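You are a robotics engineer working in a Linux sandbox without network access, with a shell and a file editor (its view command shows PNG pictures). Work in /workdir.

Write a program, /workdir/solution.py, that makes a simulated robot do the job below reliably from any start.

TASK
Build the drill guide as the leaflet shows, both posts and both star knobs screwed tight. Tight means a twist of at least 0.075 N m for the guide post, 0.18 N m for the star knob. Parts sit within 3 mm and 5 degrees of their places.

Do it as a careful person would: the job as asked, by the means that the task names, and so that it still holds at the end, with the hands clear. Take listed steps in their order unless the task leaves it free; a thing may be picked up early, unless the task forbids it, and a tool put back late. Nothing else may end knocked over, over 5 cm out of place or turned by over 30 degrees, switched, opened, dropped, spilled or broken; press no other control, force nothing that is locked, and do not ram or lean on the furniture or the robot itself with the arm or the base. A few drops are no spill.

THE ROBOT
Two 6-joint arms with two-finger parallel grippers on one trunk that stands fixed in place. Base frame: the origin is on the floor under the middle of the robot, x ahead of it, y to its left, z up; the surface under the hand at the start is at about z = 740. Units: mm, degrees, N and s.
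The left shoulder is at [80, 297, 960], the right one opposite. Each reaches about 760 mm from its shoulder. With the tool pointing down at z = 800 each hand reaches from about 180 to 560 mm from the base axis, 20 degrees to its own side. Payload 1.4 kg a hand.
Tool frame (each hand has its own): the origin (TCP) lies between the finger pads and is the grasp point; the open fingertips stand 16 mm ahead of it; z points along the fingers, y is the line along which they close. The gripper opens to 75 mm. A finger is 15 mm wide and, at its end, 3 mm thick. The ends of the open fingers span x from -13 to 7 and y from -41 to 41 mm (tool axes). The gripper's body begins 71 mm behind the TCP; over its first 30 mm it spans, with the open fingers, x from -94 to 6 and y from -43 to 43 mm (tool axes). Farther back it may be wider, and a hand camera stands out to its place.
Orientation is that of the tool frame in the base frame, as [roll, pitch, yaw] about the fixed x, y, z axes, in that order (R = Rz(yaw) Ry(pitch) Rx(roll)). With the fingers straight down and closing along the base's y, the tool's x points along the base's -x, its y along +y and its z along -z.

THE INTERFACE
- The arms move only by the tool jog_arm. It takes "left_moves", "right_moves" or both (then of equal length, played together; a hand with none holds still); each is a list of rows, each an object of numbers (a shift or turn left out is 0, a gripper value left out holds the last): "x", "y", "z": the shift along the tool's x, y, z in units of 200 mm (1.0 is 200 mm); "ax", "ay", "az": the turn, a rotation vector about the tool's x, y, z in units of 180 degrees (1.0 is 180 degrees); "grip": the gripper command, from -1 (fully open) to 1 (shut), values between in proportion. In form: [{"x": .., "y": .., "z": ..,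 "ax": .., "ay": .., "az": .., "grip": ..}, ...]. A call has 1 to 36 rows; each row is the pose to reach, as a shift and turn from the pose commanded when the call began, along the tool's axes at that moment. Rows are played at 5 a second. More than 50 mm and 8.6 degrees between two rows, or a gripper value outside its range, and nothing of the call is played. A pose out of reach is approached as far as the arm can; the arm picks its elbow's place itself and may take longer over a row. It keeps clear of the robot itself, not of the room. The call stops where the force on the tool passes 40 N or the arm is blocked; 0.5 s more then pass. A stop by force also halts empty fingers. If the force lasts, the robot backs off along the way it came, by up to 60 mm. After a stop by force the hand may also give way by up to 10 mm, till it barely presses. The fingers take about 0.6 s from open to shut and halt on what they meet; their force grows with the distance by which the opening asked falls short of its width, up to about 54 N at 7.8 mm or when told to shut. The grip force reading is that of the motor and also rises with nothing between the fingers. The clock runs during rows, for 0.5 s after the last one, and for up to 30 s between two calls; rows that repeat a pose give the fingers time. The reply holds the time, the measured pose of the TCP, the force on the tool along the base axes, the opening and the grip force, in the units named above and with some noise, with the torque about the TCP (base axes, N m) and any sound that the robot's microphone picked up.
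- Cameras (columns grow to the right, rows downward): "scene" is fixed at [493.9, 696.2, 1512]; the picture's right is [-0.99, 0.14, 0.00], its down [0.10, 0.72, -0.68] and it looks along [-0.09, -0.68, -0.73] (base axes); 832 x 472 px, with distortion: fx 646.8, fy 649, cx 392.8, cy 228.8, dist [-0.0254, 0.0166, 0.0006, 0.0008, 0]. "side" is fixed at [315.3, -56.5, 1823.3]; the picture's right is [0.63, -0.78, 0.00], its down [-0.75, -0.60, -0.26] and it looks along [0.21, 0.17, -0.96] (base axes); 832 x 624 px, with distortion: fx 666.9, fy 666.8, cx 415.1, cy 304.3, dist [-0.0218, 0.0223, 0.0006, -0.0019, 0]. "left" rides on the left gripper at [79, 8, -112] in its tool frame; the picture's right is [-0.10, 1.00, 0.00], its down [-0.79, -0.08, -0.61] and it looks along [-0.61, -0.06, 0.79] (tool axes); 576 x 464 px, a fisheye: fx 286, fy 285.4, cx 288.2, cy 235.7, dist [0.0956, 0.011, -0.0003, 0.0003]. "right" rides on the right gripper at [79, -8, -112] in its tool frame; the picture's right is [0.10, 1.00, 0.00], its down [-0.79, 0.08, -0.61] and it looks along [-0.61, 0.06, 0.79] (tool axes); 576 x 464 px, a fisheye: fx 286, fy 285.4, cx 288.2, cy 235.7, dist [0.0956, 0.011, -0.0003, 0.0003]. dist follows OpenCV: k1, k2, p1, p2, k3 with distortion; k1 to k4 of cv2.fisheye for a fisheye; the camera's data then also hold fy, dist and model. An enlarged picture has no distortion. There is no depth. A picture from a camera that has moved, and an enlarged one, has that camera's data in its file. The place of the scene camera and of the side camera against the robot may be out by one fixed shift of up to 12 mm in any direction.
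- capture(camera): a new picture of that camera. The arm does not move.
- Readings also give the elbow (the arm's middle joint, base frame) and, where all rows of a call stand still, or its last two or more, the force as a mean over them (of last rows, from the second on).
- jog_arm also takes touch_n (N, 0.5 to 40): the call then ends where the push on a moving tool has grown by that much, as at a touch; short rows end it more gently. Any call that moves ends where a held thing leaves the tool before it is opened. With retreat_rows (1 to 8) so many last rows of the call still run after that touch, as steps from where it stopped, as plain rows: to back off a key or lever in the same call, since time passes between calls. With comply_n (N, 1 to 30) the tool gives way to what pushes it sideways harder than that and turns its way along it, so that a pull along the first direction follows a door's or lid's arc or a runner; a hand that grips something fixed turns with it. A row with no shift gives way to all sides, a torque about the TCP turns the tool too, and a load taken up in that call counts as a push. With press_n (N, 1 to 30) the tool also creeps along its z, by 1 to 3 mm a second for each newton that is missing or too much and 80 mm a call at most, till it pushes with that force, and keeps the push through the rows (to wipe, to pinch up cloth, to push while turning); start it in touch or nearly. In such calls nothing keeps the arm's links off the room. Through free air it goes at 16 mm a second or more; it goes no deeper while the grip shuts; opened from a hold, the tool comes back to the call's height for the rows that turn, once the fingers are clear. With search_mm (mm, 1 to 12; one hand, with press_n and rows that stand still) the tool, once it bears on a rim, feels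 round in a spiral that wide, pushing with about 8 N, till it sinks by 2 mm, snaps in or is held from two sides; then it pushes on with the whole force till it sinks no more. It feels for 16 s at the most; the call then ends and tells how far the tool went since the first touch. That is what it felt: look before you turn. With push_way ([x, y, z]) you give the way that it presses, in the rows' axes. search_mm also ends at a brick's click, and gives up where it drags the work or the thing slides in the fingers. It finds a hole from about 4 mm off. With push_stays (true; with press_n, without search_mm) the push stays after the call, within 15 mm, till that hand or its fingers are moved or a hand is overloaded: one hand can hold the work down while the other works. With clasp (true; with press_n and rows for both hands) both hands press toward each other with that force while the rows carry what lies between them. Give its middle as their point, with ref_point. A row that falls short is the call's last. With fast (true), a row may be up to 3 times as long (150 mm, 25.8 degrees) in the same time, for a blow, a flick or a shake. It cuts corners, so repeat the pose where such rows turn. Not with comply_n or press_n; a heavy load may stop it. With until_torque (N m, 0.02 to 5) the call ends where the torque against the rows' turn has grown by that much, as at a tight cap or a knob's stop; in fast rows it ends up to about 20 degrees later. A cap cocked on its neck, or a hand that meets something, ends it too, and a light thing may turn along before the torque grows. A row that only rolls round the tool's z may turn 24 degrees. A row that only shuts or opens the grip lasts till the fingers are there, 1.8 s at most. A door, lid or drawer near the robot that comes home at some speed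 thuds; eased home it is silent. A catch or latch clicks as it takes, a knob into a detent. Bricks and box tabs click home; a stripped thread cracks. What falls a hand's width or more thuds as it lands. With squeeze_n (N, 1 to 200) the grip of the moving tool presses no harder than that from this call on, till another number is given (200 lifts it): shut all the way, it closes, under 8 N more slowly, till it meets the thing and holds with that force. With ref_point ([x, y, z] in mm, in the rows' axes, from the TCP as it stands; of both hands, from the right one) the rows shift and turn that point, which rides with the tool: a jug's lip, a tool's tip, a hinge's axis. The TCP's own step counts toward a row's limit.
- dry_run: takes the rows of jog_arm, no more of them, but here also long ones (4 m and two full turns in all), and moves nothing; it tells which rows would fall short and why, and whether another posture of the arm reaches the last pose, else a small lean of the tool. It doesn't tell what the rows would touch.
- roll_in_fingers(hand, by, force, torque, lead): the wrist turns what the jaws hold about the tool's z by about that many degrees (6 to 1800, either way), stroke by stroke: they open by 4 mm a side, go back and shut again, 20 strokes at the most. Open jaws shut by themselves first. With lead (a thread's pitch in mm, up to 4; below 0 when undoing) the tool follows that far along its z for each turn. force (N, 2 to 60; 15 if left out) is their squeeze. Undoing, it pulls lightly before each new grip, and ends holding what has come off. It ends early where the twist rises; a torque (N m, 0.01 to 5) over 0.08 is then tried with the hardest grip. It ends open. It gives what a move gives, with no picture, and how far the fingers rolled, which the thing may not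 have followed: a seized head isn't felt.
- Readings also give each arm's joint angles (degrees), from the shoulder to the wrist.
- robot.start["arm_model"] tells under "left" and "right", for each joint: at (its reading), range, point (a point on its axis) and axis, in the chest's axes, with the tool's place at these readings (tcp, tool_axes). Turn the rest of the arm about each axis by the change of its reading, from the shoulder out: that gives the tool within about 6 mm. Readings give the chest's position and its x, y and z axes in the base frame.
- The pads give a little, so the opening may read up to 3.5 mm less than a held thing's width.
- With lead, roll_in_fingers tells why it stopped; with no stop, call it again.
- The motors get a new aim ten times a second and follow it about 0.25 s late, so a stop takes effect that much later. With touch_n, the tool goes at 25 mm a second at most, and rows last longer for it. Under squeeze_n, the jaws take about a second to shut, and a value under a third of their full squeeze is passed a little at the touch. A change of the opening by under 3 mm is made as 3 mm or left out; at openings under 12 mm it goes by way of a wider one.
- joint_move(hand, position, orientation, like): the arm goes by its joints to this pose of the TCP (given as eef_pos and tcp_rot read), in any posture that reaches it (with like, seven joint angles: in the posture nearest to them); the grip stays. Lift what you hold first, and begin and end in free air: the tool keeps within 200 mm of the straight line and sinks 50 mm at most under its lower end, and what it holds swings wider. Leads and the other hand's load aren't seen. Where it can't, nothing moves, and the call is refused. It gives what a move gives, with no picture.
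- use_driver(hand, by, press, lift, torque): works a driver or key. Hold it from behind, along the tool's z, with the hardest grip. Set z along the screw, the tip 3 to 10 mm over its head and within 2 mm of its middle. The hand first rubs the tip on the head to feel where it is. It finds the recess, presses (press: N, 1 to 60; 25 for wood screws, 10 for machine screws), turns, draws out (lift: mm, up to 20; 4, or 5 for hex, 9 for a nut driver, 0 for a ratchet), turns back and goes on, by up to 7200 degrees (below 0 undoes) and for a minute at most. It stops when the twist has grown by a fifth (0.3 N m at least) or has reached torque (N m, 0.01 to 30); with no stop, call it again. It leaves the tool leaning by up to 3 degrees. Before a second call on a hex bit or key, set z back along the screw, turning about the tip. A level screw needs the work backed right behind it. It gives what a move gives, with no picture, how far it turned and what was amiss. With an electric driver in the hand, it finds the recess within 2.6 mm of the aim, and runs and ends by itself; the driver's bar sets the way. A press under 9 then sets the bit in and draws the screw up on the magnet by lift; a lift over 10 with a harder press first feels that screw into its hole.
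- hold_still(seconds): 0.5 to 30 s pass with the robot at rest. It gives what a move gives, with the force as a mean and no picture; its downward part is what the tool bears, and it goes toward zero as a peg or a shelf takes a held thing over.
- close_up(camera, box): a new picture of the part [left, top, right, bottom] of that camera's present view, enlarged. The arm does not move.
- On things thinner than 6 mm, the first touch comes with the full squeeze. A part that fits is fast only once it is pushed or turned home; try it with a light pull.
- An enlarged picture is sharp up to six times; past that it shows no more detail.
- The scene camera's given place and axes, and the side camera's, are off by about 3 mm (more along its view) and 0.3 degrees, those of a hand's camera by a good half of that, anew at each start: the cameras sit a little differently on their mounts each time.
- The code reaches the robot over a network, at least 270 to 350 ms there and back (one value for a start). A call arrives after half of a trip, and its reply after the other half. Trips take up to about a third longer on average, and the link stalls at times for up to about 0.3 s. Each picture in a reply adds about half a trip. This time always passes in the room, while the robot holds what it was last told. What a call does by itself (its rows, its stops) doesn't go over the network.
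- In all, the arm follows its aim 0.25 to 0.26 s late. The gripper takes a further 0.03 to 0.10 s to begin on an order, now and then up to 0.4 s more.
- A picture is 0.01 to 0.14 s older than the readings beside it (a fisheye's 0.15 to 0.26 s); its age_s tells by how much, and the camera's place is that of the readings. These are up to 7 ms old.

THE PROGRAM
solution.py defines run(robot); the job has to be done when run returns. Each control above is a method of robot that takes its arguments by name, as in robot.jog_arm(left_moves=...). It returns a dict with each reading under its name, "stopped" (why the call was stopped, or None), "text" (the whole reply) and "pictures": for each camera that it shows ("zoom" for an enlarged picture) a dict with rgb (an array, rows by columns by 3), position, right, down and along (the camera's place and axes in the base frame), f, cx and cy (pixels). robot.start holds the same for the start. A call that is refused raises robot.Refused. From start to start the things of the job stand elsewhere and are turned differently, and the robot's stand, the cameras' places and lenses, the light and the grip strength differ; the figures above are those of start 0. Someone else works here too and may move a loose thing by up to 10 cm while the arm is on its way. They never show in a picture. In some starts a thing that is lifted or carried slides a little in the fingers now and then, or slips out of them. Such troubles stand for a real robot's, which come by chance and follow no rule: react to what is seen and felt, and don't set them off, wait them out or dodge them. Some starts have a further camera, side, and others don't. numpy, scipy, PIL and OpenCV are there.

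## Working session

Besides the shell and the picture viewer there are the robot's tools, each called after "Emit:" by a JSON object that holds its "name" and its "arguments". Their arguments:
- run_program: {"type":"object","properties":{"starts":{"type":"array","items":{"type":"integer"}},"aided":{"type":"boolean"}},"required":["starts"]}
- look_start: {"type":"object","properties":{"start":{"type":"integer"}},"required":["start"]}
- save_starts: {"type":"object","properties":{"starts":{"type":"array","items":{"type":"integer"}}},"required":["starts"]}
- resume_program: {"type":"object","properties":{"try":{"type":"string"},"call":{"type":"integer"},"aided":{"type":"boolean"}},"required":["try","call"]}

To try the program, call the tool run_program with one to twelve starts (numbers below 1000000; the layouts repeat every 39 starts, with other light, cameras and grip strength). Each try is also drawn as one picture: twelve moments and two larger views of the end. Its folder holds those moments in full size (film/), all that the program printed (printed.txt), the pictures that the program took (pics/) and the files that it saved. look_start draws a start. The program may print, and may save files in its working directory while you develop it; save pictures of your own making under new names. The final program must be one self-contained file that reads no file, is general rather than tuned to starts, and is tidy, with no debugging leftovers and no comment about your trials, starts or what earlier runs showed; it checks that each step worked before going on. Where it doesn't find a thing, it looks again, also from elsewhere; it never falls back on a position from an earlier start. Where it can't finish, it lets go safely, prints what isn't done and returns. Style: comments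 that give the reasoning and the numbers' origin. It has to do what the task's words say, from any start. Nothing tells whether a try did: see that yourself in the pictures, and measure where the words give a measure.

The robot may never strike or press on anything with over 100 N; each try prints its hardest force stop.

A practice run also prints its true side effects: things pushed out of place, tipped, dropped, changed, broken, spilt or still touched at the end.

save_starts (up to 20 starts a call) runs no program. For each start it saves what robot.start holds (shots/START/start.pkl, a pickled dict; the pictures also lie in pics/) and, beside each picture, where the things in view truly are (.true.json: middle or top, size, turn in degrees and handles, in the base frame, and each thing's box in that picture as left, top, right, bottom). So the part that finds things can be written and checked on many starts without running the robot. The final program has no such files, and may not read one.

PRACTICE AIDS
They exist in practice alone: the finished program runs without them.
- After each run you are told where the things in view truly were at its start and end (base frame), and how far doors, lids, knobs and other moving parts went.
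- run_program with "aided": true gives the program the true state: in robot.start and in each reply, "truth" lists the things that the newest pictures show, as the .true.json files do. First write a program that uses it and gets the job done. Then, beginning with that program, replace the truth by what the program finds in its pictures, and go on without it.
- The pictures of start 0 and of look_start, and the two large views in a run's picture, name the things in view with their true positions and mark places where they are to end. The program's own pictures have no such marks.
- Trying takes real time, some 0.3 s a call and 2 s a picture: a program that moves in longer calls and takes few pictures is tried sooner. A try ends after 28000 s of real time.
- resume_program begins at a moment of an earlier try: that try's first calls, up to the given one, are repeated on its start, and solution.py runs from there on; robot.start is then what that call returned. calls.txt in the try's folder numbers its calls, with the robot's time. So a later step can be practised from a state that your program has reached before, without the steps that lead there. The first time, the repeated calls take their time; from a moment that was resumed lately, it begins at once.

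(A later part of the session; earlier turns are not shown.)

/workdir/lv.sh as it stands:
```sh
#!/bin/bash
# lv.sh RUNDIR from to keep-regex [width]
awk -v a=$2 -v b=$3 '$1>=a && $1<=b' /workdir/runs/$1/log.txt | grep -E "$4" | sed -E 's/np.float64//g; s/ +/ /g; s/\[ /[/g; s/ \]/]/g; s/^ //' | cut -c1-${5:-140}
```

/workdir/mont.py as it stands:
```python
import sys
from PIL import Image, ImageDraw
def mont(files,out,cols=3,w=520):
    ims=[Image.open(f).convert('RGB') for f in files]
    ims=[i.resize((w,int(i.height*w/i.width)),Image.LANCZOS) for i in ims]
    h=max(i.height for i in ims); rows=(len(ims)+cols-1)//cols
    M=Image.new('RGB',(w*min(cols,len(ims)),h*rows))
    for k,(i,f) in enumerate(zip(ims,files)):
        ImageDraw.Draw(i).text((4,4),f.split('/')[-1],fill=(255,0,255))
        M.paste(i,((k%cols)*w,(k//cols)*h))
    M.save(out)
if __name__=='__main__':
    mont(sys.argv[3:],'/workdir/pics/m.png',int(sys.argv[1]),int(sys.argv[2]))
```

```bash
cd /workdir; sed -n 331,592p src/b_vision.py
```

```text
            return shift(*point) @ pose(rot(axis * angle)) @ shift(*-point)

        axes, points, wrist = self.axes, self.points, self.wrist
        motion, swing = goal @ inv(self.tool), self.swing_for(goal)
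        motion = turned(axes[0], -swing, points[0]) @ motion
        last = motion[:3, :3] @ axes[5]
        pitch = angle_about(axes[1], axes[5], last)
        hand = rot(axes[1] * pitch)
        yaw = angle_about(hand @ axes[4], hand @ axes[5], last)
        roll = angle_about(last, rot(hand @ axes[4] * yaw) @ hand @ axes[1], motion[:3, :3] @ axes[1])
        upper, fore = points[2] - points[1], points[3] - points[2]
        span = apply(motion, wrist) + hand @ (points[3] - wrist) - points[1]
        bend = (span @ span - upper @ upper - fore @ fore) / (2 * norm(upper) * norm(fore))
        if abs(bend) > np.cos(self.LEAST_BEND):
            return None
        elbow = np.arccos(bend) - angle_about(axes[1], upper, fore)
        lift = angle_about(axes[1], upper + rot(axes[1] * elbow) @ fore, span)
        q = self.rest + [swing, lift, elbow, pitch - lift - elbow, yaw, roll]
        middle = self.limits.mean(1)
        return middle + (q - middle + np.pi) % (2 * np.pi) - np.pi


class Limb(Kinematics):
    """Where an arm's tool truly is. The readings come from the motors, and the tool lies some
    degrees from them. The difference is made up of these errors, which the filter learns."""

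    ERRORS = np.r_[
        np.array([1.0, 1.5, 1.5, 2.5, 2.5, 2.5]) * DEG,     # the joints' zeros
        np.full(6, 0.25) * DEG,                             # what changes from posture to posture
        np.full(6, 0.6) * DEG,                              # per radian of each joint
        np.full(4, 0.3) * DEG,                              # sag per 100 mm of the load's lever
        5, 5, 5, 0.3 * DEG, 0.3 * DEG, 0.3 * DEG,           # the arm's foot
        2, 2, 4, 0.3 * DEG, 0.3 * DEG, 0.3 * DEG]           # the tool on its flange
    LOCAL = slice(6, 12)
    # No weight holds the first joint to one side of its gear, so the arm stays behind by this much
    # whichever way the motor turns. Pictures show it as 2.7 mm from side to side, 500 mm out.
    BACKLASH = 0.155 * DEG
    kind = "arm"

    def __init__(self, belief, side, start):
        super().__init__(start["arm_model"][side], chest_pose(start))
        self.belief, self.side = belief, side
        self.errors = np.zeros(len(self.ERRORS))
        belief.reset(self, self.ERRORS)
        self.q = self.swing = None
        self.behind = 0.0       # where the arm stands in the backlash
        self.take(start)
        self.lens = Lens(start["pictures"][side])
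        self.mount = inv(self.read) @ camera_pose(start["pictures"][side])
        # The given place of the camera is off by about 1.5 mm, more along its view, and 0.2 degrees.
        self.camera = Frame(belief, self, self.mount, spread(1.2, 2.8, 0.2, 0.2))
        self.table_tint = None

    def take(self, reply):
        """Takes in the readings of a reply."""
        turn = Rotation.from_euler("xyz", reply[self.side + "_tcp_rot"], degrees=True)
        self.read = pose(turn.as_matrix(), reply[self.side + "_eef_pos"])
        self.gap = reply[self.side + "_finger_gap"]
        self.force = np.array(reply.get(self.side + "_mean force", reply[self.side + "_wrist_force"]))
        q = np.array(reply[self.side + "_joint angles"])[self.JOINTS] * DEG
        swing = self.swing_for(self.read)
        if self.q is not None:
            self.behind = np.clip(self.behind + self.swing - swing, -self.BACKLASH, self.BACKLASH)
            # What was learnt about this posture alone fades over some 60 degrees of a joint.
            keep = np.ones(len(self.errors))
            keep[self.LOCAL] = np.exp(-np.abs(q - self.q) / (60 * DEG))
            rows = self.belief.rows[self]
            self.errors *= keep
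            self.belief.cov[rows] *= keep[:, None]
            self.belief.cov[:, rows] *= keep
            self.belief.loosen(self, self.ERRORS * np.sqrt(1 - keep ** 2))
        self.q, self.swing = q, swing
        self.effect = self.effects(q)

    def jolt(self, swung):
        """A move that swung the first joint that far may have left the joints elsewhere in their play."""
        sigma = np.zeros(len(self.ERRORS))
        sigma[self.LOCAL] = 0.025 * DEG
        sigma[self.LOCAL.start] = np.clip(0.3 * abs(swung), 0.045 * DEG, 0.1 * DEG)
        self.belief.loosen(self, sigma)

    def effects(self, q):
        """How each error moves the tool in this posture, in the tool's axes."""
        T, axes, points = self.forward(q)
        back = np.kron(np.eye(2), T[:3, :3].T)
        joints = back @ self.jacobian(T, axes, points)
        masses = np.array([points[2], points[3], (points[3] + T[:3, 3]) / 2])
        beyond = np.array([masses.mean(0), masses[1:].mean(0), masses[2], masses[2]])
        levers = -np.cross(axes[1:5], UP) * (beyond - points[1:5]) / 100
        usual = np.array([30, 30, 85, 50, 90, 0]) * DEG
        return np.c_[joints, joints, joints * (q - usual), joints[:, 1:5] * levers.sum(1),
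                     adjoint(inv(T) @ shift(*self.shoulder)), np.eye(6)]

    def correct(self, change):
        self.errors = self.errors + change

    @property
    def pose(self):
        return self.read @ step(self.effect @ self.errors + self.effect[:, 0] * self.behind)

    def sway(self):
        J = np.zeros((6, len(self.belief.cov)))
        J[:, self.belief.rows[self]] = self.effect
        return J


def hidden(points, eye, solids, grow=0.6):
    """Which of the points the solids, a list of (shape, pose), hide from the eye."""
    result = np.zeros(len(points), bool)
    if len(points):
        middle = points.mean(0)
        size, way = norm(points - middle).max(), unit(eye - middle)
        for shape, where in solids:
            off = apply(where, shape.bounds[0]) - middle
            if norm(off - way * np.clip(off @ way, 0, norm(eye - middle))) < size + shape.bounds[2]:
                back = inv(where)
                result |= shape.hides(apply(back, points), apply(back, eye), grow)
    return result


class Fit:
    """Matches one thing's edges in one view, and corrects the filter by what it finds."""

    def __init__(self, view, thing, blockers):
        self.view, self.thing = view, thing
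        self.belief, self.camera = thing.belief, view.arm.camera
        self.blockers = blockers    # gives the shapes, with their poses, that may hide the thing
        self.limit = 110            # pixels; it is sought no farther than this from its believed place
        scale = view.f[0] / norm(apply(thing.pose, thing.shape.bounds[0]) - self.camera.pose[:3, 3])
        if scale > 1.2 * thing.shape.finest:
            self.view = view.reduced(thing.shape.finest / scale)
            self.limit *= thing.shape.finest / scale

    def outline(self, offset=np.eye(4), spacing=3.0):
        """The pixels, normals and trust of the visible edges, and how each pixel moves with the thing."""
        world = self.thing.pose
        T = inv(self.camera.pose) @ world
        self.scale = self.view.f[0] / norm(apply(T, self.thing.shape.bounds[0]))
        eye = self.camera.pose[:3, 3]
        points, ways, trust = self.thing.shape.edges(apply(inv(world @ offset), eye), max(spacing / self.scale, 0.7))
        points, ways = apply(offset, points), ways @ offset[:3, :3].T
        seen = apply(T, points)[:, 2] > 20
        seen &= ~hidden(apply(world, points), eye, self.blockers())
        points, ways, trust = points[seen], ways[seen], trust[seen]
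        pixels = self.view.project(apply(T, points))
        slopes = np.stack([(self.view.project(apply(T, points + 0.01 * axis)) - pixels) / 0.01
                           for axis in np.eye(3)], 2)
        along = unit(np.einsum("nij,nj->ni", slopes, ways))
        motion = np.concatenate([slopes, np.cross(points[:, None], slopes)], 2)
        if isinstance(self.thing.parent, Limb):
            trust = np.where(trust < 0.1, 0.7, trust)       # in the air it has no shadow
        elif lean(world) > 45:      # fallen over, it touches the table elsewhere
            trust = np.where(apply(world, points)[:, 2] < TABLE + 2, 0.05, np.where(trust < 0.1, 1, trust))
        return pixels, along[:, ::-1] * [1, -1], trust, motion

    def sway(self):
        """How the thing moves against the camera with each of the filter's unknowns."""
        return self.thing.sway() - adjoint(inv(self.thing.pose) @ self.camera.pose) @ self.camera.sway()

    def solve(self, J, offsets, weights, robust):
        """One step of the iterated filter, from offsets that the pixels show along the rows of J."""
        H = self.sway()
        cross = self.belief.cov @ H.T
        prior = H @ cross
        offsets = offsets + J @ H @ self.change
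        fitted = H @ self.change
        for _ in range(4):
            misses = offsets - J @ fitted
            w = weights / (1 + (misses / robust) ** 2) ** 2
            A = J.T @ (J * w[:, None])
            gain = np.linalg.inv(np.eye(6) + A @ prior)
            pull = gain @ J.T @ (w * offsets)
            fitted = prior @ pull
        self.belief.correct(cross @ pull - self.change)
        self.change, self.surprise = cross @ pull, np.sqrt(max(pull @ prior @ pull, 0))
        self.gained = cross @ gain @ A @ cross.T
        return offsets - J @ fitted

    def open_turns(self):
        """The axes about which the filter is unsure of the thing by over 4 degrees, as rows for
        solve(), and a list of angles to try about them, each with the motion that it makes."""
        H = self.sway()
        cov = H @ self.belief.cov @ H.T
        axes = np.eye(6)[3:6 if self.thing.shape.period else 5]
        variances, ways = np.linalg.eigh(axes @ cov @ axes.T)
        wide = variances > (4 * DEG) ** 2
        axes, variances = ways.T[wide] @ axes, variances[wide]
        counts = np.minimum(2 * np.sqrt(variances) / DEG, (self.thing.shape.period or 180) / 2) // 5
        grid = itertools.product(*(np.arange(-n, n + 1) * 5 * DEG for n in counts))
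        return axes, [(np.array(angles), cov @ axes.T @ (angles / variances)) for angles in grid]

    def place(self, limit, axes, turns):
        """Slides the outline, with each of the turns, over the picture as far as the filter is
        unsure, and takes the best match. False if the thing is out of sight."""
        pixels, normals, trust, motion = self.outline(spacing=5)
        if self.view.within(pixels).sum() < 10:
            return False
        G = motion.mean(0) @ self.sway()
        unsure = G @ self.belief.cov @ G.T + 4 * np.eye(2)
        reach = int(min(3.5 * np.sqrt(np.linalg.eigvalsh(unsure)[1]), limit))
        grid = np.stack(np.meshgrid(*[np.arange(-reach, reach + 1)] * 2), 2) + G @ self.change
        likely = np.exp(-0.012 * np.einsum("ijk,kl,ijl->ij", grid, np.linalg.inv(unsure), grid))
        best = -1, None, None
        for angles, change in turns:
            outline = self.outline(step(change), 5)[:2] if change.any() else (pixels, normals)
            if len(outline[0]) > 0.5 * len(pixels):
                score = self.view.match(*outline, reach) * likely
                if score.max() > best[0]:
                    row, column = np.unravel_index(score.argmax(), score.shape)
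                    best = score.max(), angles, np.array([column, row]) - reach
        _, angles, slide = best
        firm = np.full(len(axes), DEG ** -2)
        if angles.any():
            self.solve(axes, angles, firm, np.inf)
            motion = self.outline(spacing=5)[3]
        if len(motion):
            self.solve(np.r_[motion.mean(0), axes], np.r_[slide, 0 * angles], np.r_[1, 1, firm], np.inf)
        return True

    def run(self):
        """Finds the thing near its believed pose and sets support: the share of its edges seen."""
        self.change = np.zeros(len(self.belief.cov))
        self.support, self.count, self.surprise = 0.0, 0, 0.0
        axes, turns = self.open_turns()
        if not self.place(self.limit, axes, turns) or not self.place(12, axes, [turns[len(turns) // 2]]):
            return self
        for reach in (7, 5, 4, 3, 3, 2, 2):
            pixels, normals, trust, motion = self.outline()
            inside = self.view.within(pixels)
            if inside.sum() < 12:
                self.support = 0.0
                return self
            normals, trust = normals[inside], trust[inside]
            offsets, clarity = self.view.nearest_edges(pixels[inside], normals, reach)
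            # Neighbouring points err alike, so all of them count as 30 at the most.
            error = np.hypot(0.3, 0.12 * self.scale) * max(1, reach / 4)
            weights = trust * clarity * min(0.4, 30 / trust.sum()) / error ** 2
            near = max(0.35 * reach, 0.3 * self.scale)
            misses = self.solve(np.einsum("ni,nij->nj", normals, motion[inside]), offsets, weights, near)
            self.support = (trust * clarity / (1 + (misses / (1.5 * near)) ** 4)).sum() / trust.sum()
            self.count = trust.sum()
        return self

    def colour_share(self):
        """The share of the pixels inside the thing's outline that have its colour."""
        shape, world, camera = self.thing.shape, self.thing.pose, self.camera.pose
        if shape.colour not in View.TINTS:
            return 1.0
        outline = self.view.pixels_of(apply(world, shape.skin))
        low, high = outline.min(0).clip(1), outline.max(0).clip(1, [self.view.width - 2, self.view.height - 2])
        pixels = np.stack(np.meshgrid(*np.linspace(low, high, 25).T), 2).reshape(-1, 2).round()
        pixels = pixels[self.view.within(pixels, 0)]
        eye, rays = camera[:3, 3], self.view.rays(pixels) @ camera[:3, :3].T
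        far = norm(apply(world, shape.bounds[0]) - eye)
        inside = hidden(eye + rays * (far + shape.bounds[2]), eye, [(shape, world)], -0.5)
        inside &= ~hidden(eye + rays * far, eye, self.blockers())
        columns, rows = pixels[inside].astype(int).T
        return self.view.painted(shape.colour)[rows, columns].mean() if len(rows) > 10 else 1.0

    def keep(self):
        cov = self.belief.cov - self.gained
        self.belief.cov = (cov + cov.T) / 2
```

```bash
cd /workdir; ls runs/031_start23/ov | awk -F_ '$1>=364 && $1<=376' | tr '\n' ' '; python3 mont.py 3 500 $(ls runs/031_start23/ov/036[6-9]* runs/031_start23/ov/037[0-3]* | tail -6)
```

```text
0365_r1.jpg 0366_r2.jpg 0366_r3.jpg 0366_r4.jpg 0369_l5.jpg 0370_l6.jpg 0372_l7.jpg 0373_l8.jpg 0375_l9.jpg 0376_l0.jpg 
```

View /workdir/pics/m.png

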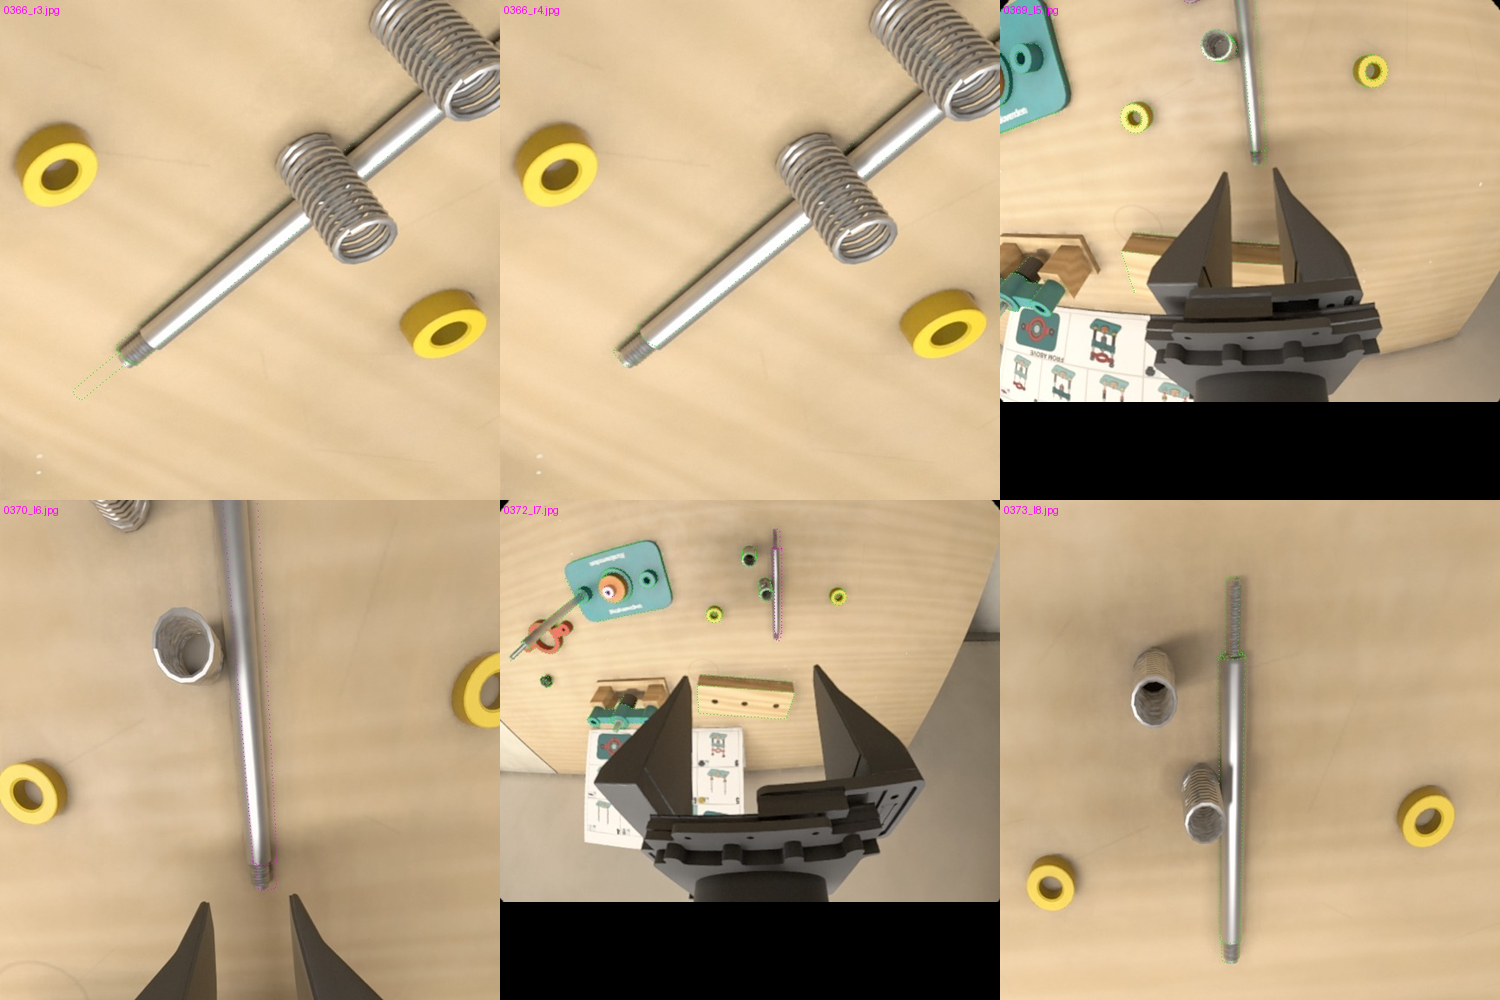

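```bash
cd /workdir; cat src/c_motion.py
```

```text
# ---------------------------------------------------------------------------------------------
# Moving and looking
# ---------------------------------------------------------------------------------------------

class Failed(Exception):
    """A step that could not be done, or did not work."""


class Blocked(Failed):
    """A hand has no way to a pose; it has not moved."""


class Lost(Failed):
    """A thing is not where it was."""

    def __init__(self, thing, how="is no longer where it was"):
        super().__init__("the %s %s" % (thing.kind, how))
        self.kind, self.near = thing.kind, thing.middle
        thing.proof = 0.0


class Arm(Limb):
    """An arm with its hand: what it can reach, the room it takes up, and what it holds."""

    def __init__(self, belief, side, start):
        super().__init__(belief, side, start)
        self.aim = self.read        # the reading that the present command is expected to give
        self.held = None
        self.grip = self.source = None      # how it is held, and the pose that it was taken from

    def as_read(self, T, exact=False):
        """What the readings show when the tool is truly at T. If exact, the motor also goes through
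        its backlash; with nothing to correct it rests in the middle, where its jitter does no harm."""
        q = self.solve(T)
        effect = self.effect if q is None else self.effects(q)
        read = T @ inv(step(effect @ self.errors))
        turn = self.swing_for(read) - self.swing - self.behind
        if exact and abs(turn) > 0.03 * DEG:
            read = read @ step(effect[:, 0] * np.sign(turn) * self.BACKLASH)
        return read

    def posture(self, T, spare=4):
        """Joint angles for the true pose T with that many degrees to spare at each limit, or None."""
        q = self.solve(self.as_read(T))
        if q is None or (np.abs(q - self.limits.mean(1)) > np.ptp(self.limits, axis=1) / 2 - spare * DEG).any():
            return None
        return q if self.bend(q) > self.LEAST_BEND + 2 * spare * DEG else None

    def pose_at(self, q):
        return self.forward(q)[0] @ step(self.effects(q) @ self.errors)

    def solids(self, q=None, gap=None):
        """The shapes of fingers, gripper, camera, wrist and forearm, each with its pose."""
        T, q = (self.pose, self.q) if q is None else (self.pose_at(q), q)
        gap = self.gap if gap is None else gap
        _, axes, points = self.forward(q)
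        roll = q[5] * (self.axes[5] @ self.tool[:3, 2]) / DEG
        along = unit(points[3] - points[2])
        return [(SHAPES["finger+"], T @ shift(y=gap / 2)), (SHAPES["finger-"], T @ shift(y=-gap / 2)),
                (SHAPES["gripper"], T), (SHAPES["camera"], T),
                (SHAPES["wrist"], T @ shift(x=-44) @ spun(-roll) @ shift(x=44)),
                (SHAPES["forearm"], pose(np.c_[axes[2], cross(along, axes[2]), along], points[2]))]


class Cell:
    """The robot, and the things that it knows of."""

    def __init__(self, robot):
        self.robot = robot
        self.belief = Belief()
        self.arms = [Arm(self.belief, side, robot.start) for side in ("left", "right")]
        self.fixtures = [(SHAPES["trunk"], chest_pose(robot.start))]
        self.fixtures += [(SHAPES["foot"], shift(*arm.shoulder)) for arm in self.arms]
        self.things = []
        self.random = np.random.default_rng(0)

    def other(self, arm):
        return self.arms[arm is self.arms[0]]

    def call(self, name, **arguments):
        try:
            reply = getattr(self.robot, name)(**arguments)
        except self.robot.Refused as refusal:
            raise Failed("%s was refused: %s" % (name, refusal)) from refusal
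        if "left_eef_pos" in reply:
            for arm in self.arms:
                arm.take(reply)
        return reply

    def of_kind(self, kind):
        return [thing for thing in self.things if thing.kind == kind]

    def family(self, thing):
        """The thing, what it stands in, and all else that stands in that."""
        return [t for t in self.things if t.root is thing.root]

    def forget(self, thing):
        self.things = [t for t in self.things if t is not thing]
        self.belief.forget(thing)

    # Moving ----------------------------------------------------------------------------------

    def jog(self, arm, aims, gap=None, pace=1.0, rest=1, free=True, **options):
        """Plays a path of poses, as they are read. Returns why it was stopped, or None."""
        grip = {} if gap is None else {"grip": float(np.clip(1 - gap / 37.5, -1, 1))}
        aims = list(aims)
        while aims:
            # A call has 36 rows at the most, and a rotation vector tells of less than half a turn.
            path = [arm.aim]
            while aims and len(path) + rest <= 36 and norm(difference(arm.aim, path[-1])[3:]) < 168 * DEG:
                change = difference(path[-1], aims[0])
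                n = int(max(norm(change[:3]) / 46, norm(change[3:]) / (8.4 * DEG)) / pace) + 1
                path.append(moved(path[-1], change / n) if n > 1 else aims.pop(0))
            rows = []
            for aim in path[1:] + path[-1:] * (0 if aims else rest):
                change = inv(arm.aim) @ aim
                numbers = np.r_[change[:3, 3] / 200, rotvec(change) / np.pi].tolist()
                rows.append(dict(zip(("x", "y", "z", "ax", "ay", "az"), numbers), **grip))
            swing = arm.swing
            reply = self.call("jog_arm", **{arm.side + "_moves": rows}, **options)
            arm.jolt(arm.swing - swing)
            arm.aim = path[-1]
            if reply["stopped"] or "press_n" in options:
                arm.aim = arm.read
            if arm.held and (arm.gap < 3 or "left the tool" in (reply["stopped"] or "")):
                part, arm.held = arm.held, None
                lost = Lost(part, "slipped out of the fingers")
                self.forget(part)
                raise lost
            if reply["stopped"]:
                return reply["stopped"]
        if free:
            # Part of a miss is the joints' friction, which stays; part is chance, which doesn't.
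            miss = difference(arm.aim, arm.read)
            arm.aim = moved(arm.aim, miss * (0.6 if norm(miss[:3]) < 2.5 else 1))
        return None

    def move(self, arm, T, **options):
        """A straight move to the true pose T."""
        if self.jog(arm, [arm.as_read(T, exact=True)], **options):
            raise Failed("the %s hand met something" % arm.side)

    def settle(self, arm, T, within=0.7, point=(0, 0, 0), tries=6, **options):
        """Goes to T and corrects until that point of the tool is so near its place sideways, and
        twice that in height: each move ends about 0.7 mm off, by chance. Corrections add up, so it
        gives up where something holds the hand back with more than the joints' usual friction."""
        for tried in range(tries):
            miss = apply(arm.pose, point) - apply(T, point)
            if tried and arm.force @ unit(miss) > 10:
                self.note("  HELD BACK", miss, arm.force)  # DBG
                break
            if norm(miss[:2]) < within and abs(miss[2]) < 2 * within and norm(difference(T, arm.pose)[3:]) < within * DEG:
                break
            self.move(arm, T, **options)

    def set_gap(self, arm, gap, **options):
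        self.jog(arm, [arm.aim], gap, free=False, **options)

    def room(self, arm, q, gap=None, enough=40.0, close=(), alone=False, without=None):
        """How far the arm, in posture q, and what it holds keep from the things, the table, the
        trunk and, unless alone, the other arm. If things are named as close, the fingers and what they hold
        may touch these and the table. One thing may be left out altogether."""
        solids = arm.solids(q, gap)
        front, body = solids[:2], solids[2:]
        if arm.held:
            front.append((arm.held.shape, body[0][1] @ arm.held.local))
        # The other arm is given 20 mm more, since the robot's own guard stops short of it.
        least = clearance(front + body, [] if alone else self.other(arm).solids(), enough + 20) - 20
        least = clearance(front + body, self.fixtures, least)
        for shape, T in body if close else front + body:
            least = min(least, (shape.skin @ T[2, :3]).min() + T[2, 3] - TABLE)
        things = [thing for thing in self.things if thing not in (arm.held, without)]
        least = clearance(body, [(thing.shape, thing.pose) for thing in things], least)
        return clearance(front, [(thing.shape, thing.pose) for thing in things if thing not in close], least)

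    def route(self, arm, nodes, gap, margin):
        """The shortest chain of the postures from the first to the second that keeps the margin from
        everything, each with the length of its leg; None if there is none."""
        rooms = np.array([self.room(arm, q, gap) for q in nodes])
        nodes = np.array([q for i, q in enumerate(nodes) if i < 2 or rooms[i] > min(margin, *rooms[:2])])
        places = np.array([arm.forward(q)[0][:3, 3] for q in nodes])
        # A turn of the wrist sweeps the camera, some 150 mm from the fingers.
        lengths = norm(places[:, None] - places) + 150 * norm(nodes[:, None, 3:] - nodes[:, 3:]) + 1

        @functools.cache
        def is_free(i, j):
            done = 0.0
            while done < lengths[i, j]:
                q = nodes[i] + (nodes[j] - nodes[i]) * done / lengths[i, j]
                # Near both ends there may be no more room than the ends themselves have.
                need = min(margin, *(rooms[:2] - 2 + 0.1 * norm(places[:2] - arm.forward(q)[0][:3, 3])))
                spare = self.room(arm, q, gap, margin + 35) - need
                if spare < 0:
                    return False
                done += spare + 6
            return True

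        costs = lengths + 40
        for _ in range(250):
            before = dijkstra(costs, indices=0, return_predecessors=True)[1]
            if before[1] < 0:
                break
            chain = [1]
            while chain[0]:
                chain.insert(0, before[chain[0]])
            legs = list(zip(chain, chain[1:]))
            blocked = next((leg for leg in legs if not is_free(*leg)), None)
            if blocked is None:
                return [(nodes[j], lengths[i, j]) for i, j in legs]
            costs[blocked] = costs[blocked[::-1]] = 0
        return None

    def travel(self, arm, goal, gap=None, persist=True):
        """Goes to the true pose goal by a way that keeps clear of everything. It tries points over
        and behind both ends first and, if it is to persist, random postures near them after that."""
        end = arm.posture(goal, 2)
        if end is None or self.room(arm, end, gap) < 0:
            raise Blocked("the %s hand can't get there" % arm.side)
        ends, vias = [arm.q, end], []
        for T, rise, back in itertools.product((arm.pose, goal), (0, 40, 90, 150, 220), (0, 60, 150)):
            home = unit((arm.shoulder - T[:3, 3]) * [1, 1, 0])
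            vias.append(arm.posture(shift(*(rise * UP + back * home)) @ T) if rise or back else None)
        for azimuth, far in itertools.product(np.array([-50, -20, 10, 40]) * np.sign(arm.shoulder[1]), (300, 450)):
            point = apply(spun(azimuth), [far, 0, 0]) + [*arm.shoulder[:2], 1060]
            vias.append(arm.posture(tool_pose(point, azimuth, 25)))
        for margin in (18, 14, 10, 7) if persist else (18,):
            chain = self.route(arm, ends + [q for q in vias if q is not None], max(gap or 0, arm.gap), margin)
            if chain:
                break
            vias += [arm.posture(arm.pose_at(q + self.random.normal(0, size * DEG, 6)))
                     for q in ends for size in (4, 8, 16, 25) * 4]
        else:
            raise Blocked("no free way for the %s hand" % arm.side)
        aims, start = [], arm.q
        for q, length in chain:
            aims += [arm.forward(between)[0] for between in np.linspace(start, q, int(length / 45) + 2)[1:]]
            start = q
        self.note("travel", arm.side, len(chain), len(aims), goal[:3, 3], margin)  # DBG
        stopped = self.jog(arm, aims, gap)
        if stopped:
            raise Failed("the %s hand was stopped on its way: %s" % (arm.side, stopped))

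    # Looking ---------------------------------------------------------------------------------

    def blockers(self, arm, thing):
        """What may hide the thing from this arm's camera."""
        return (arm.solids()[:3] + self.other(arm).solids() + self.fixtures
                + [(other.shape, other.pose) for other in self.things if other is not thing])

    def picture(self, arm, points=None, border=12.0):
        """A view from the hand's camera; enlarged round the points, if they fill only a part of it."""
        # A picture is a little older than the readings, and the arm may still be settling.
        self.belief.loosen(arm, np.r_[np.zeros(len(arm.ERRORS) - 6), spread(0.15, 0.15, 0.03, 0.03)])
        box = None
        if points is not None:
            points = apply(inv(arm.camera.pose), points)
            pixels = arm.lens.project(points)
            size = np.array([arm.lens.width, arm.lens.height])
            low, high = pixels.min(0).clip(0, size), pixels.max(0).clip(0, size)
            # Enlargements are sharp up to six times, which is a box of 96 pixels.
            side = int(max(96, (high - low).max() + 2 * border * arm.lens.f[0] / norm(points).min()))
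            if side < 380:
                corner = np.clip((low + high - side) / 2, 0, size - side).astype(int)
                box = np.r_[corner, corner + side].tolist()
        if box:
            picture = self.call("close_up", camera=arm.side, box=box)["pictures"]["zoom"]
        else:
            picture = self.call("capture", camera=arm.side)["pictures"][arm.side]
        return View(picture, arm)

    def fit(self, view, things, least=0.4, doubts=()):
        """Corrects the places of the things by a view; returns those that were found in it. What is
        not where it was believed is sought again as if it had gone as far as each of the doubts."""
        found = []
        for thing in things:
            # A hand sees what it holds from so near that a right match gets 0.55 and more.
            # The other hand sees it too poorly to move it far.
            own = thing.parent is view.arm
            enough = max(least, 0.5 * own)
            for doubt in (0,) if thing.parent is self.other(view.arm) else (0, *doubts):
                before = self.belief.saved()
                if doubt:
                    thing.doubt(doubt)
                fit = Fit(view, thing, functools.partial(self.blockers, view.arm, thing)).run()
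                share = fit.count and fit.colour_share()  # DBG
                good = (fit.support > max(enough, least + 0.1 * bool(doubt)) and fit.surprise < 7
                        and fit.count > 14 and fit.colour_share() > 0.4)
                fit.count and self.note("  fit", view.arm.side, thing.kind, "sup %.2f n %d sur %.1f col %.2f" % (fit.support, fit.count, fit.surprise, share), ("DOUBT%d" % doubt if doubt else "") + str(good).replace("True", "ok" if doubt else "True"))  # DBG
                if good:
                    fit.keep()
                    found.append(thing)
                    break
                self.belief.restore(before)
                # If something else of the same piece has been found, the piece has not moved.
                if (fit.count < 40 and not own) or any(t.root is thing.root for t in found):
                    break
            thing.support, thing.missed = fit.support, not good and fit.count > 100
            thing.proof = max(thing.proof, fit.support) if good else thing.proof * np.exp(-fit.count / 120)
        self.draw(view, things, found)  # DBG
        return found

    def look(self, arm, things, around=None, border=12.0, doubts=()):
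        """Looks at the things, or at these points of them, and returns those that were found."""
        if around is None:
            around = np.vstack([apply(thing.pose, thing.shape.skin) for thing in things])
        return self.fit(self.picture(arm, around, border), things, doubts=doubts)

    def calibrate(self, arm):
        """Finds the camera's true place on the hand from the outline of the open fingers."""
        fingers = [Thing(self.belief, kind, arm, shift(y=side * arm.gap / 2), spread(0.25, 0.25, 0.2, 0.2))
                   for kind, side in (("finger+", 1), ("finger-", -1))]
        view = self.picture(arm, np.vstack([apply(f.pose, [(0, 0, 16), (0, 10, -15), (0, -10, -15)])
                                            for f in fingers]), 5)
        for finger in fingers:
            before = self.belief.saved()
            fit = Fit(view, finger, list).run()
            if fit.support > 0.4:
                fit.keep()
            else:
                self.belief.restore(before)
            self.note("  finger", fit.support, fit.surprise, difference(arm.mount, arm.camera.local) * [1, 1, 1, 57, 57, 57])  # DBG
```

```bash
cd /workdir; ./lv.sh 031_start23 366 383 'fit . *[a-z]* post' 120 | head -30; echo; ./lv.sh 031_start24 200 308 'relay|plan|FAILED|post believed|TRUTH|at grasp|closed|STOP' 150 | head -50; ls runs/031_start23/pics | head -3; ls runs/031_start23/pics | wc -l
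```

```text
366 549 fit right post sup 0.75 n 204 sur 0.8 col 1.00 True
366 549 fit right post sup 0.58 n 248 sur 0.5 col 1.00 True
366 549 fit right post sup 0.75 n 204 sur 0.8 col 1.00 True
369 560 fit left post sup 0.51 n 132 sur 2.0 col 1.00 True
370 560 fit left post sup 0.32 n 247 sur 1.3 col 1.00 False
370 560 fit left post sup 0.34 n 241 sur 0.6 col 1.00 DOUBT6False
372 564 fit left post sup 0.38 n 103 sur 0.2 col 1.00 False
372 564 fit left post sup 0.70 n 98 sur 0.6 col 1.00 True
373 564 fit left post sup 0.24 n 292 sur 1.4 col 1.00 False
373 564 fit left post sup 0.55 n 286 sur 1.5 col 1.00 DOUBT4ok
375 572 fit left post sup 0.47 n 131 sur 1.7 col 1.00 True
376 572 fit left post sup 0.26 n 246 sur 1.2 col 1.00 False
376 572 fit left post sup 0.33 n 243 sur 0.3 col 1.00 DOUBT6False
378 576 fit left post sup 0.35 n 104 sur 0.8 col 1.00 False
378 576 fit left post sup 0.72 n 98 sur 0.9 col 1.00 True
379 576 fit left post sup 0.17 n 294 sur 1.4 col 1.00 False
379 576 fit left post sup 0.57 n 282 sur 1.3 col 1.00 DOUBT4ok
381 585 fit left post sup 0.47 n 133 sur 1.6 col 1.00 True
382 585 fit left post sup 0.31 n 246 sur 1.7 col 1.00 False
382 585 fit left post sup 0.33 n 242 sur 0.4 col 1.00 DOUBT6False

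202 284 post believed [614.37 246.81 837.26] foot 746.8 lean 0.4 true [615. 254. 836.] [746. 927.] 0 -2.0
202 284 at grasp [-0.05 -0.33 -0.41 0.12 -0.36 -0.18] [-3.8 0.4 -0.5] err [-3.08 -3.53 -3.19]
203 287 closed 11.1 45.9 [-3.83 0.42 -0.19]
205 289 post believed [612.31 247.28 880.29] foot 789.8 lean 0.9 true [613. 254. 879.] [788. 969.] 1 -2.0
223 313 FAILED the post can't be brought to its place from where it seems to be
225 320 relay post left -4.09 (270, 96, 30, 2) to [248.14 315.29 746.] 90
238 345 post believed [453.89 52.09 743.86] foot 744.0 lean 90.1 true [458. 58. 746.] [740. 752.] 90 -25.0
238 345 at grasp [-0.28 -1.34 -0.67 -0.22 0.04 -0.36] [5.3 -4.6 -1.2] err [-4.84 -0.15 -3.76]
239 346 closed 11.1 53.8 [3.27 -2.54 0.09]
241 348 post believed [453.89 52.18 785.85] foot 786.9 lean 90.7 true [458. 58. 787.] [780. 793.] 90 -25.0
247 365 TRUTH moved post [286. 398. 746.] tilt 90 yaw 159.0
249 367 FAILED the post is no longer where it was
251 371 plan post left -18.7 (270, 60, 90, 3)
261 385 post believed [282.46 397.2 745.92] foot 746.5 lean 90.4 true [286. 398. 746.] [738. 754.] 90 159.0
261 385 at grasp [0.07 0.29 -0.78 -0.43 0.1 0.29] [0.4 0.2 -0.4] err [4.68 -2.3 4.28]
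262 388 closed 11.1 43.6 [1.05 1.07 -0.22]
264 390 post believed [284.1 398.45 786.63] foot 784.7 lean 88.8 true [288. 400. 786.] [777. 796.] 89 161.0
265 396 FAILED the post was dropped
277 408 post believed [402.01 250.27 749.22] foot 749.1 lean 89.9 true [405. 251. 746.] [738. 754.] 90 95.0
279 413 plan post left -30.96 (270, 72, 90, 1)
279 413 relay post left -0.46 (270, 90, 135, 0) to [197.58 362.63 746.] 90
282 420 FAILED the post is no longer where it was
292 434 plan post left -30.4 (270, 72, 90, 2)
292 434 relay post left -0.46 (270, 90, 135, 0) to [197.58 362.63 746.] 90
295 440 FAILED the post is no longer where it was
304 453 plan post left -30.24 (270, 72, 90, 2)
304 453 relay post left -0.47 (270, 90, 135, 0) to [197.58 362.63 746.] 90
307 460 FAILED the post is no longer where it was
000_left.json
000_left.png
000_right.json
350
```

```bash
cd /workdir; ls runs/031_start23/pics | tail -32 | grep png | tr '\n' ' '; ls runs/031_start24/ov | awk -F_ '$1>=279 && $1<=283' | tr '\n' ' '; ls runs/031_start25/ov | awk -F_ '$1>=210 && $1<=215' | tr '\n' ' '; ls runs/031_start25/ov | awk -F_ '$1>=266 && $1<=271' | tr '\n' ' '
```

```text
410_right.png 411_zoom.png 415_left.png 416_zoom.png 418_left.png 419_zoom.png 421_left.png 422_zoom.png 424_left.png 425_zoom.png 427_left.png 428_zoom.png 431_left.png 432_zoom.png 434_left.png 435_zoom.png 0279_l0.jpg 0281_l1.jpg 0282_l2.jpg 0210_l3.jpg 0210_l5.jpg 0210_l7.jpg 0210_r4.jpg 0210_r6.jpg 0210_r8.jpg 0213_l9.jpg 0214_l0.jpg 0266_l5.jpg 0266_l6.jpg 0267_l7.jpg 0267_l8.jpg 0267_l9.jpg 0269_l0.jpg 0270_l1.jpg 
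```

```bash
cd /workdir; python3 mont.py 3 560 runs/031_start23/ov/0376_l0.jpg runs/031_start24/ov/0281_l1.jpg runs/031_start24/ov/0282_l2.jpg runs/031_start25/ov/0214_l0.jpg runs/031_start25/ov/0269_l0.jpg runs/031_start25/ov/0270_l1.jpg
```

```text
(no output)
```

View /workdir/pics/m.png

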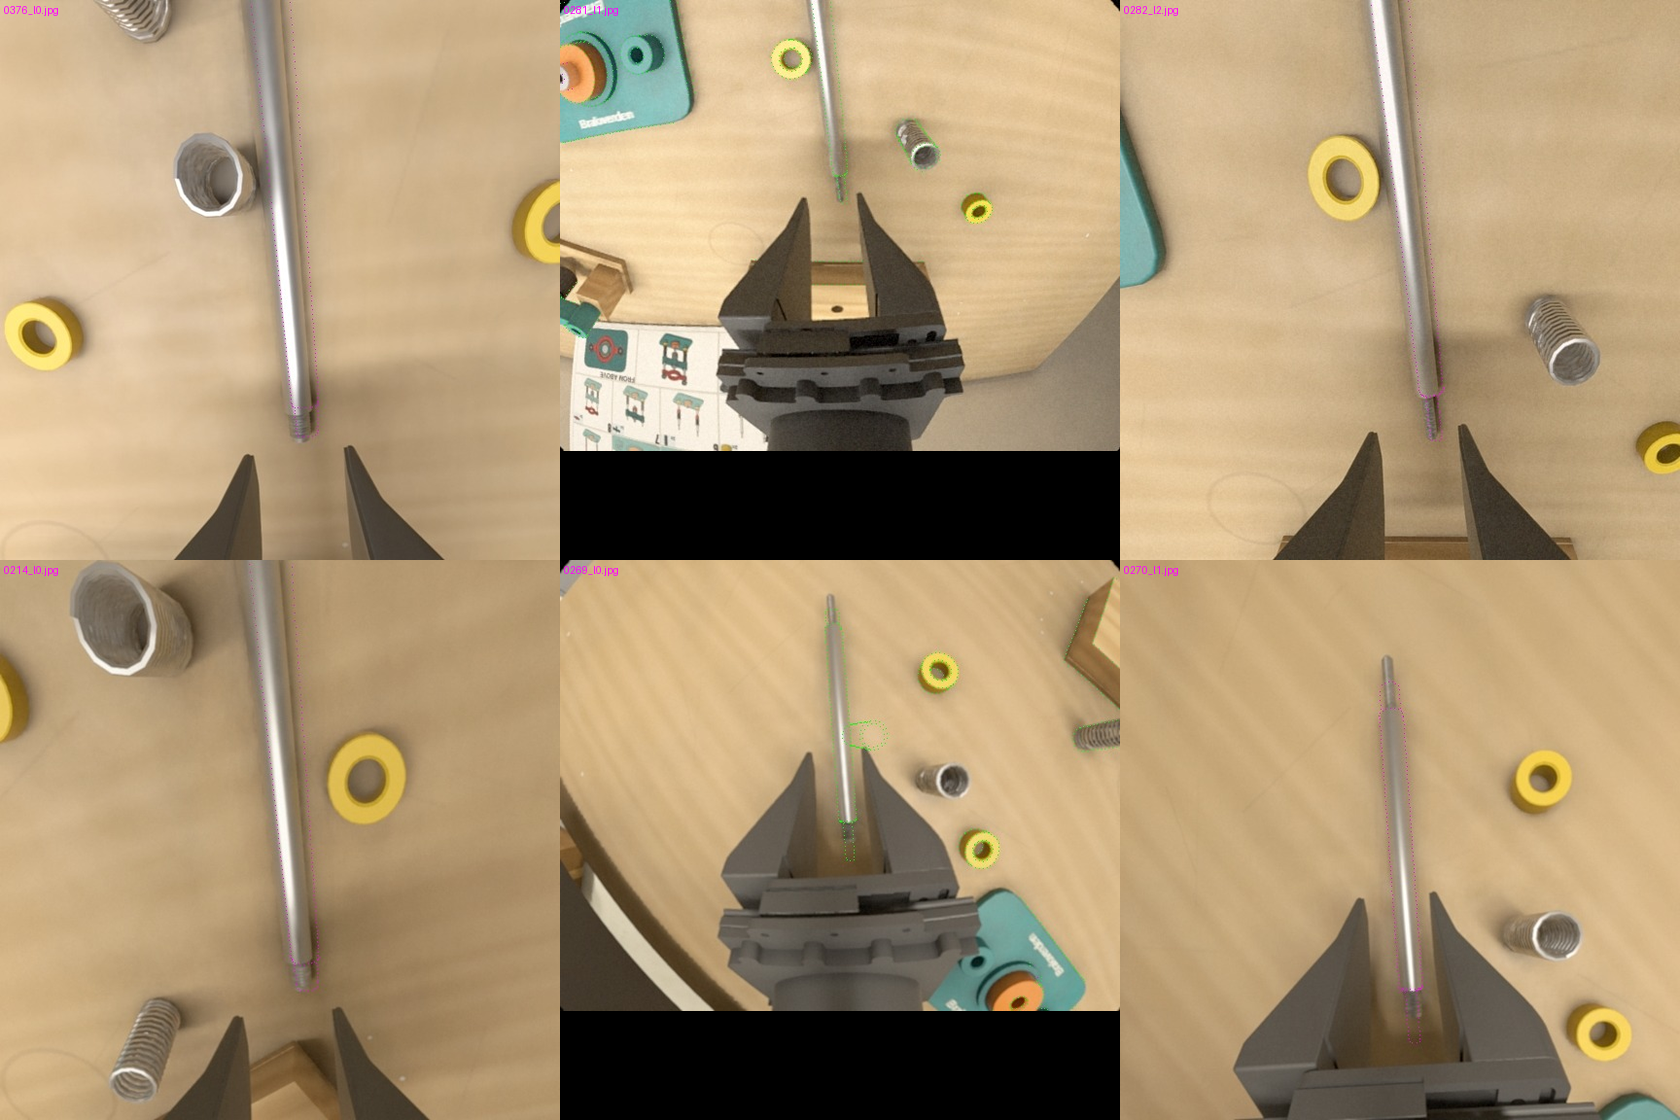

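```bash
cd /workdir; cat > /tmp/t1.py <<'E'
import cv2,numpy as np,glob,sys
def find(run,ov):
    o=cv2.imread(f'runs/{run}/ov/{ov}'); best=None
    for f in sorted(glob.glob(f'runs/{run}/pics/*.png')):
        i=cv2.imread(f)
        if i.shape==o.shape:
            d=np.abs(cv2.resize((i/255.)**0.7*255,(40,40),interpolation=cv2.INTER_AREA)-cv2.resize(o,(40,40),interpolation=cv2.INTER_AREA)).mean()
            if best is None or d<best[0]: best=d,f
    return best[1]
if __name__=='__main__':
    t=[]
    for run,ov in [('031_start23','0376_l0.jpg'),('031_start24','0282_l2.jpg'),('031_start25','0214_l0.jpg'),('031_start25','0270_l1.jpg')]:
        f=find(run,ov); print(f); i=cv2.imread(f).astype(np.float32)
        L=np.log(cv2.GaussianBlur(i,(0,0),1.0)+12); c=L[...,0]-L[...,2]
        c=c-np.median(c); g=np.clip(60+c*400,0,255).astype(np.uint8)
        t.append(np.vstack([cv2.resize(i.astype(np.uint8),(400,400)),cv2.resize(cv2.cvtColor(g,cv2.COLOR_GRAY2BGR),(400,400))]))
    cv2.imwrite('pics/m.png',np.hstack(t))
E
python3 /tmp/t1.py
```

```text
runs/031_start23/pics/422_zoom.png
runs/031_start24/pics/323_zoom.png
runs/031_start25/pics/250_zoom.png
runs/031_start25/pics/310_zoom.png
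```

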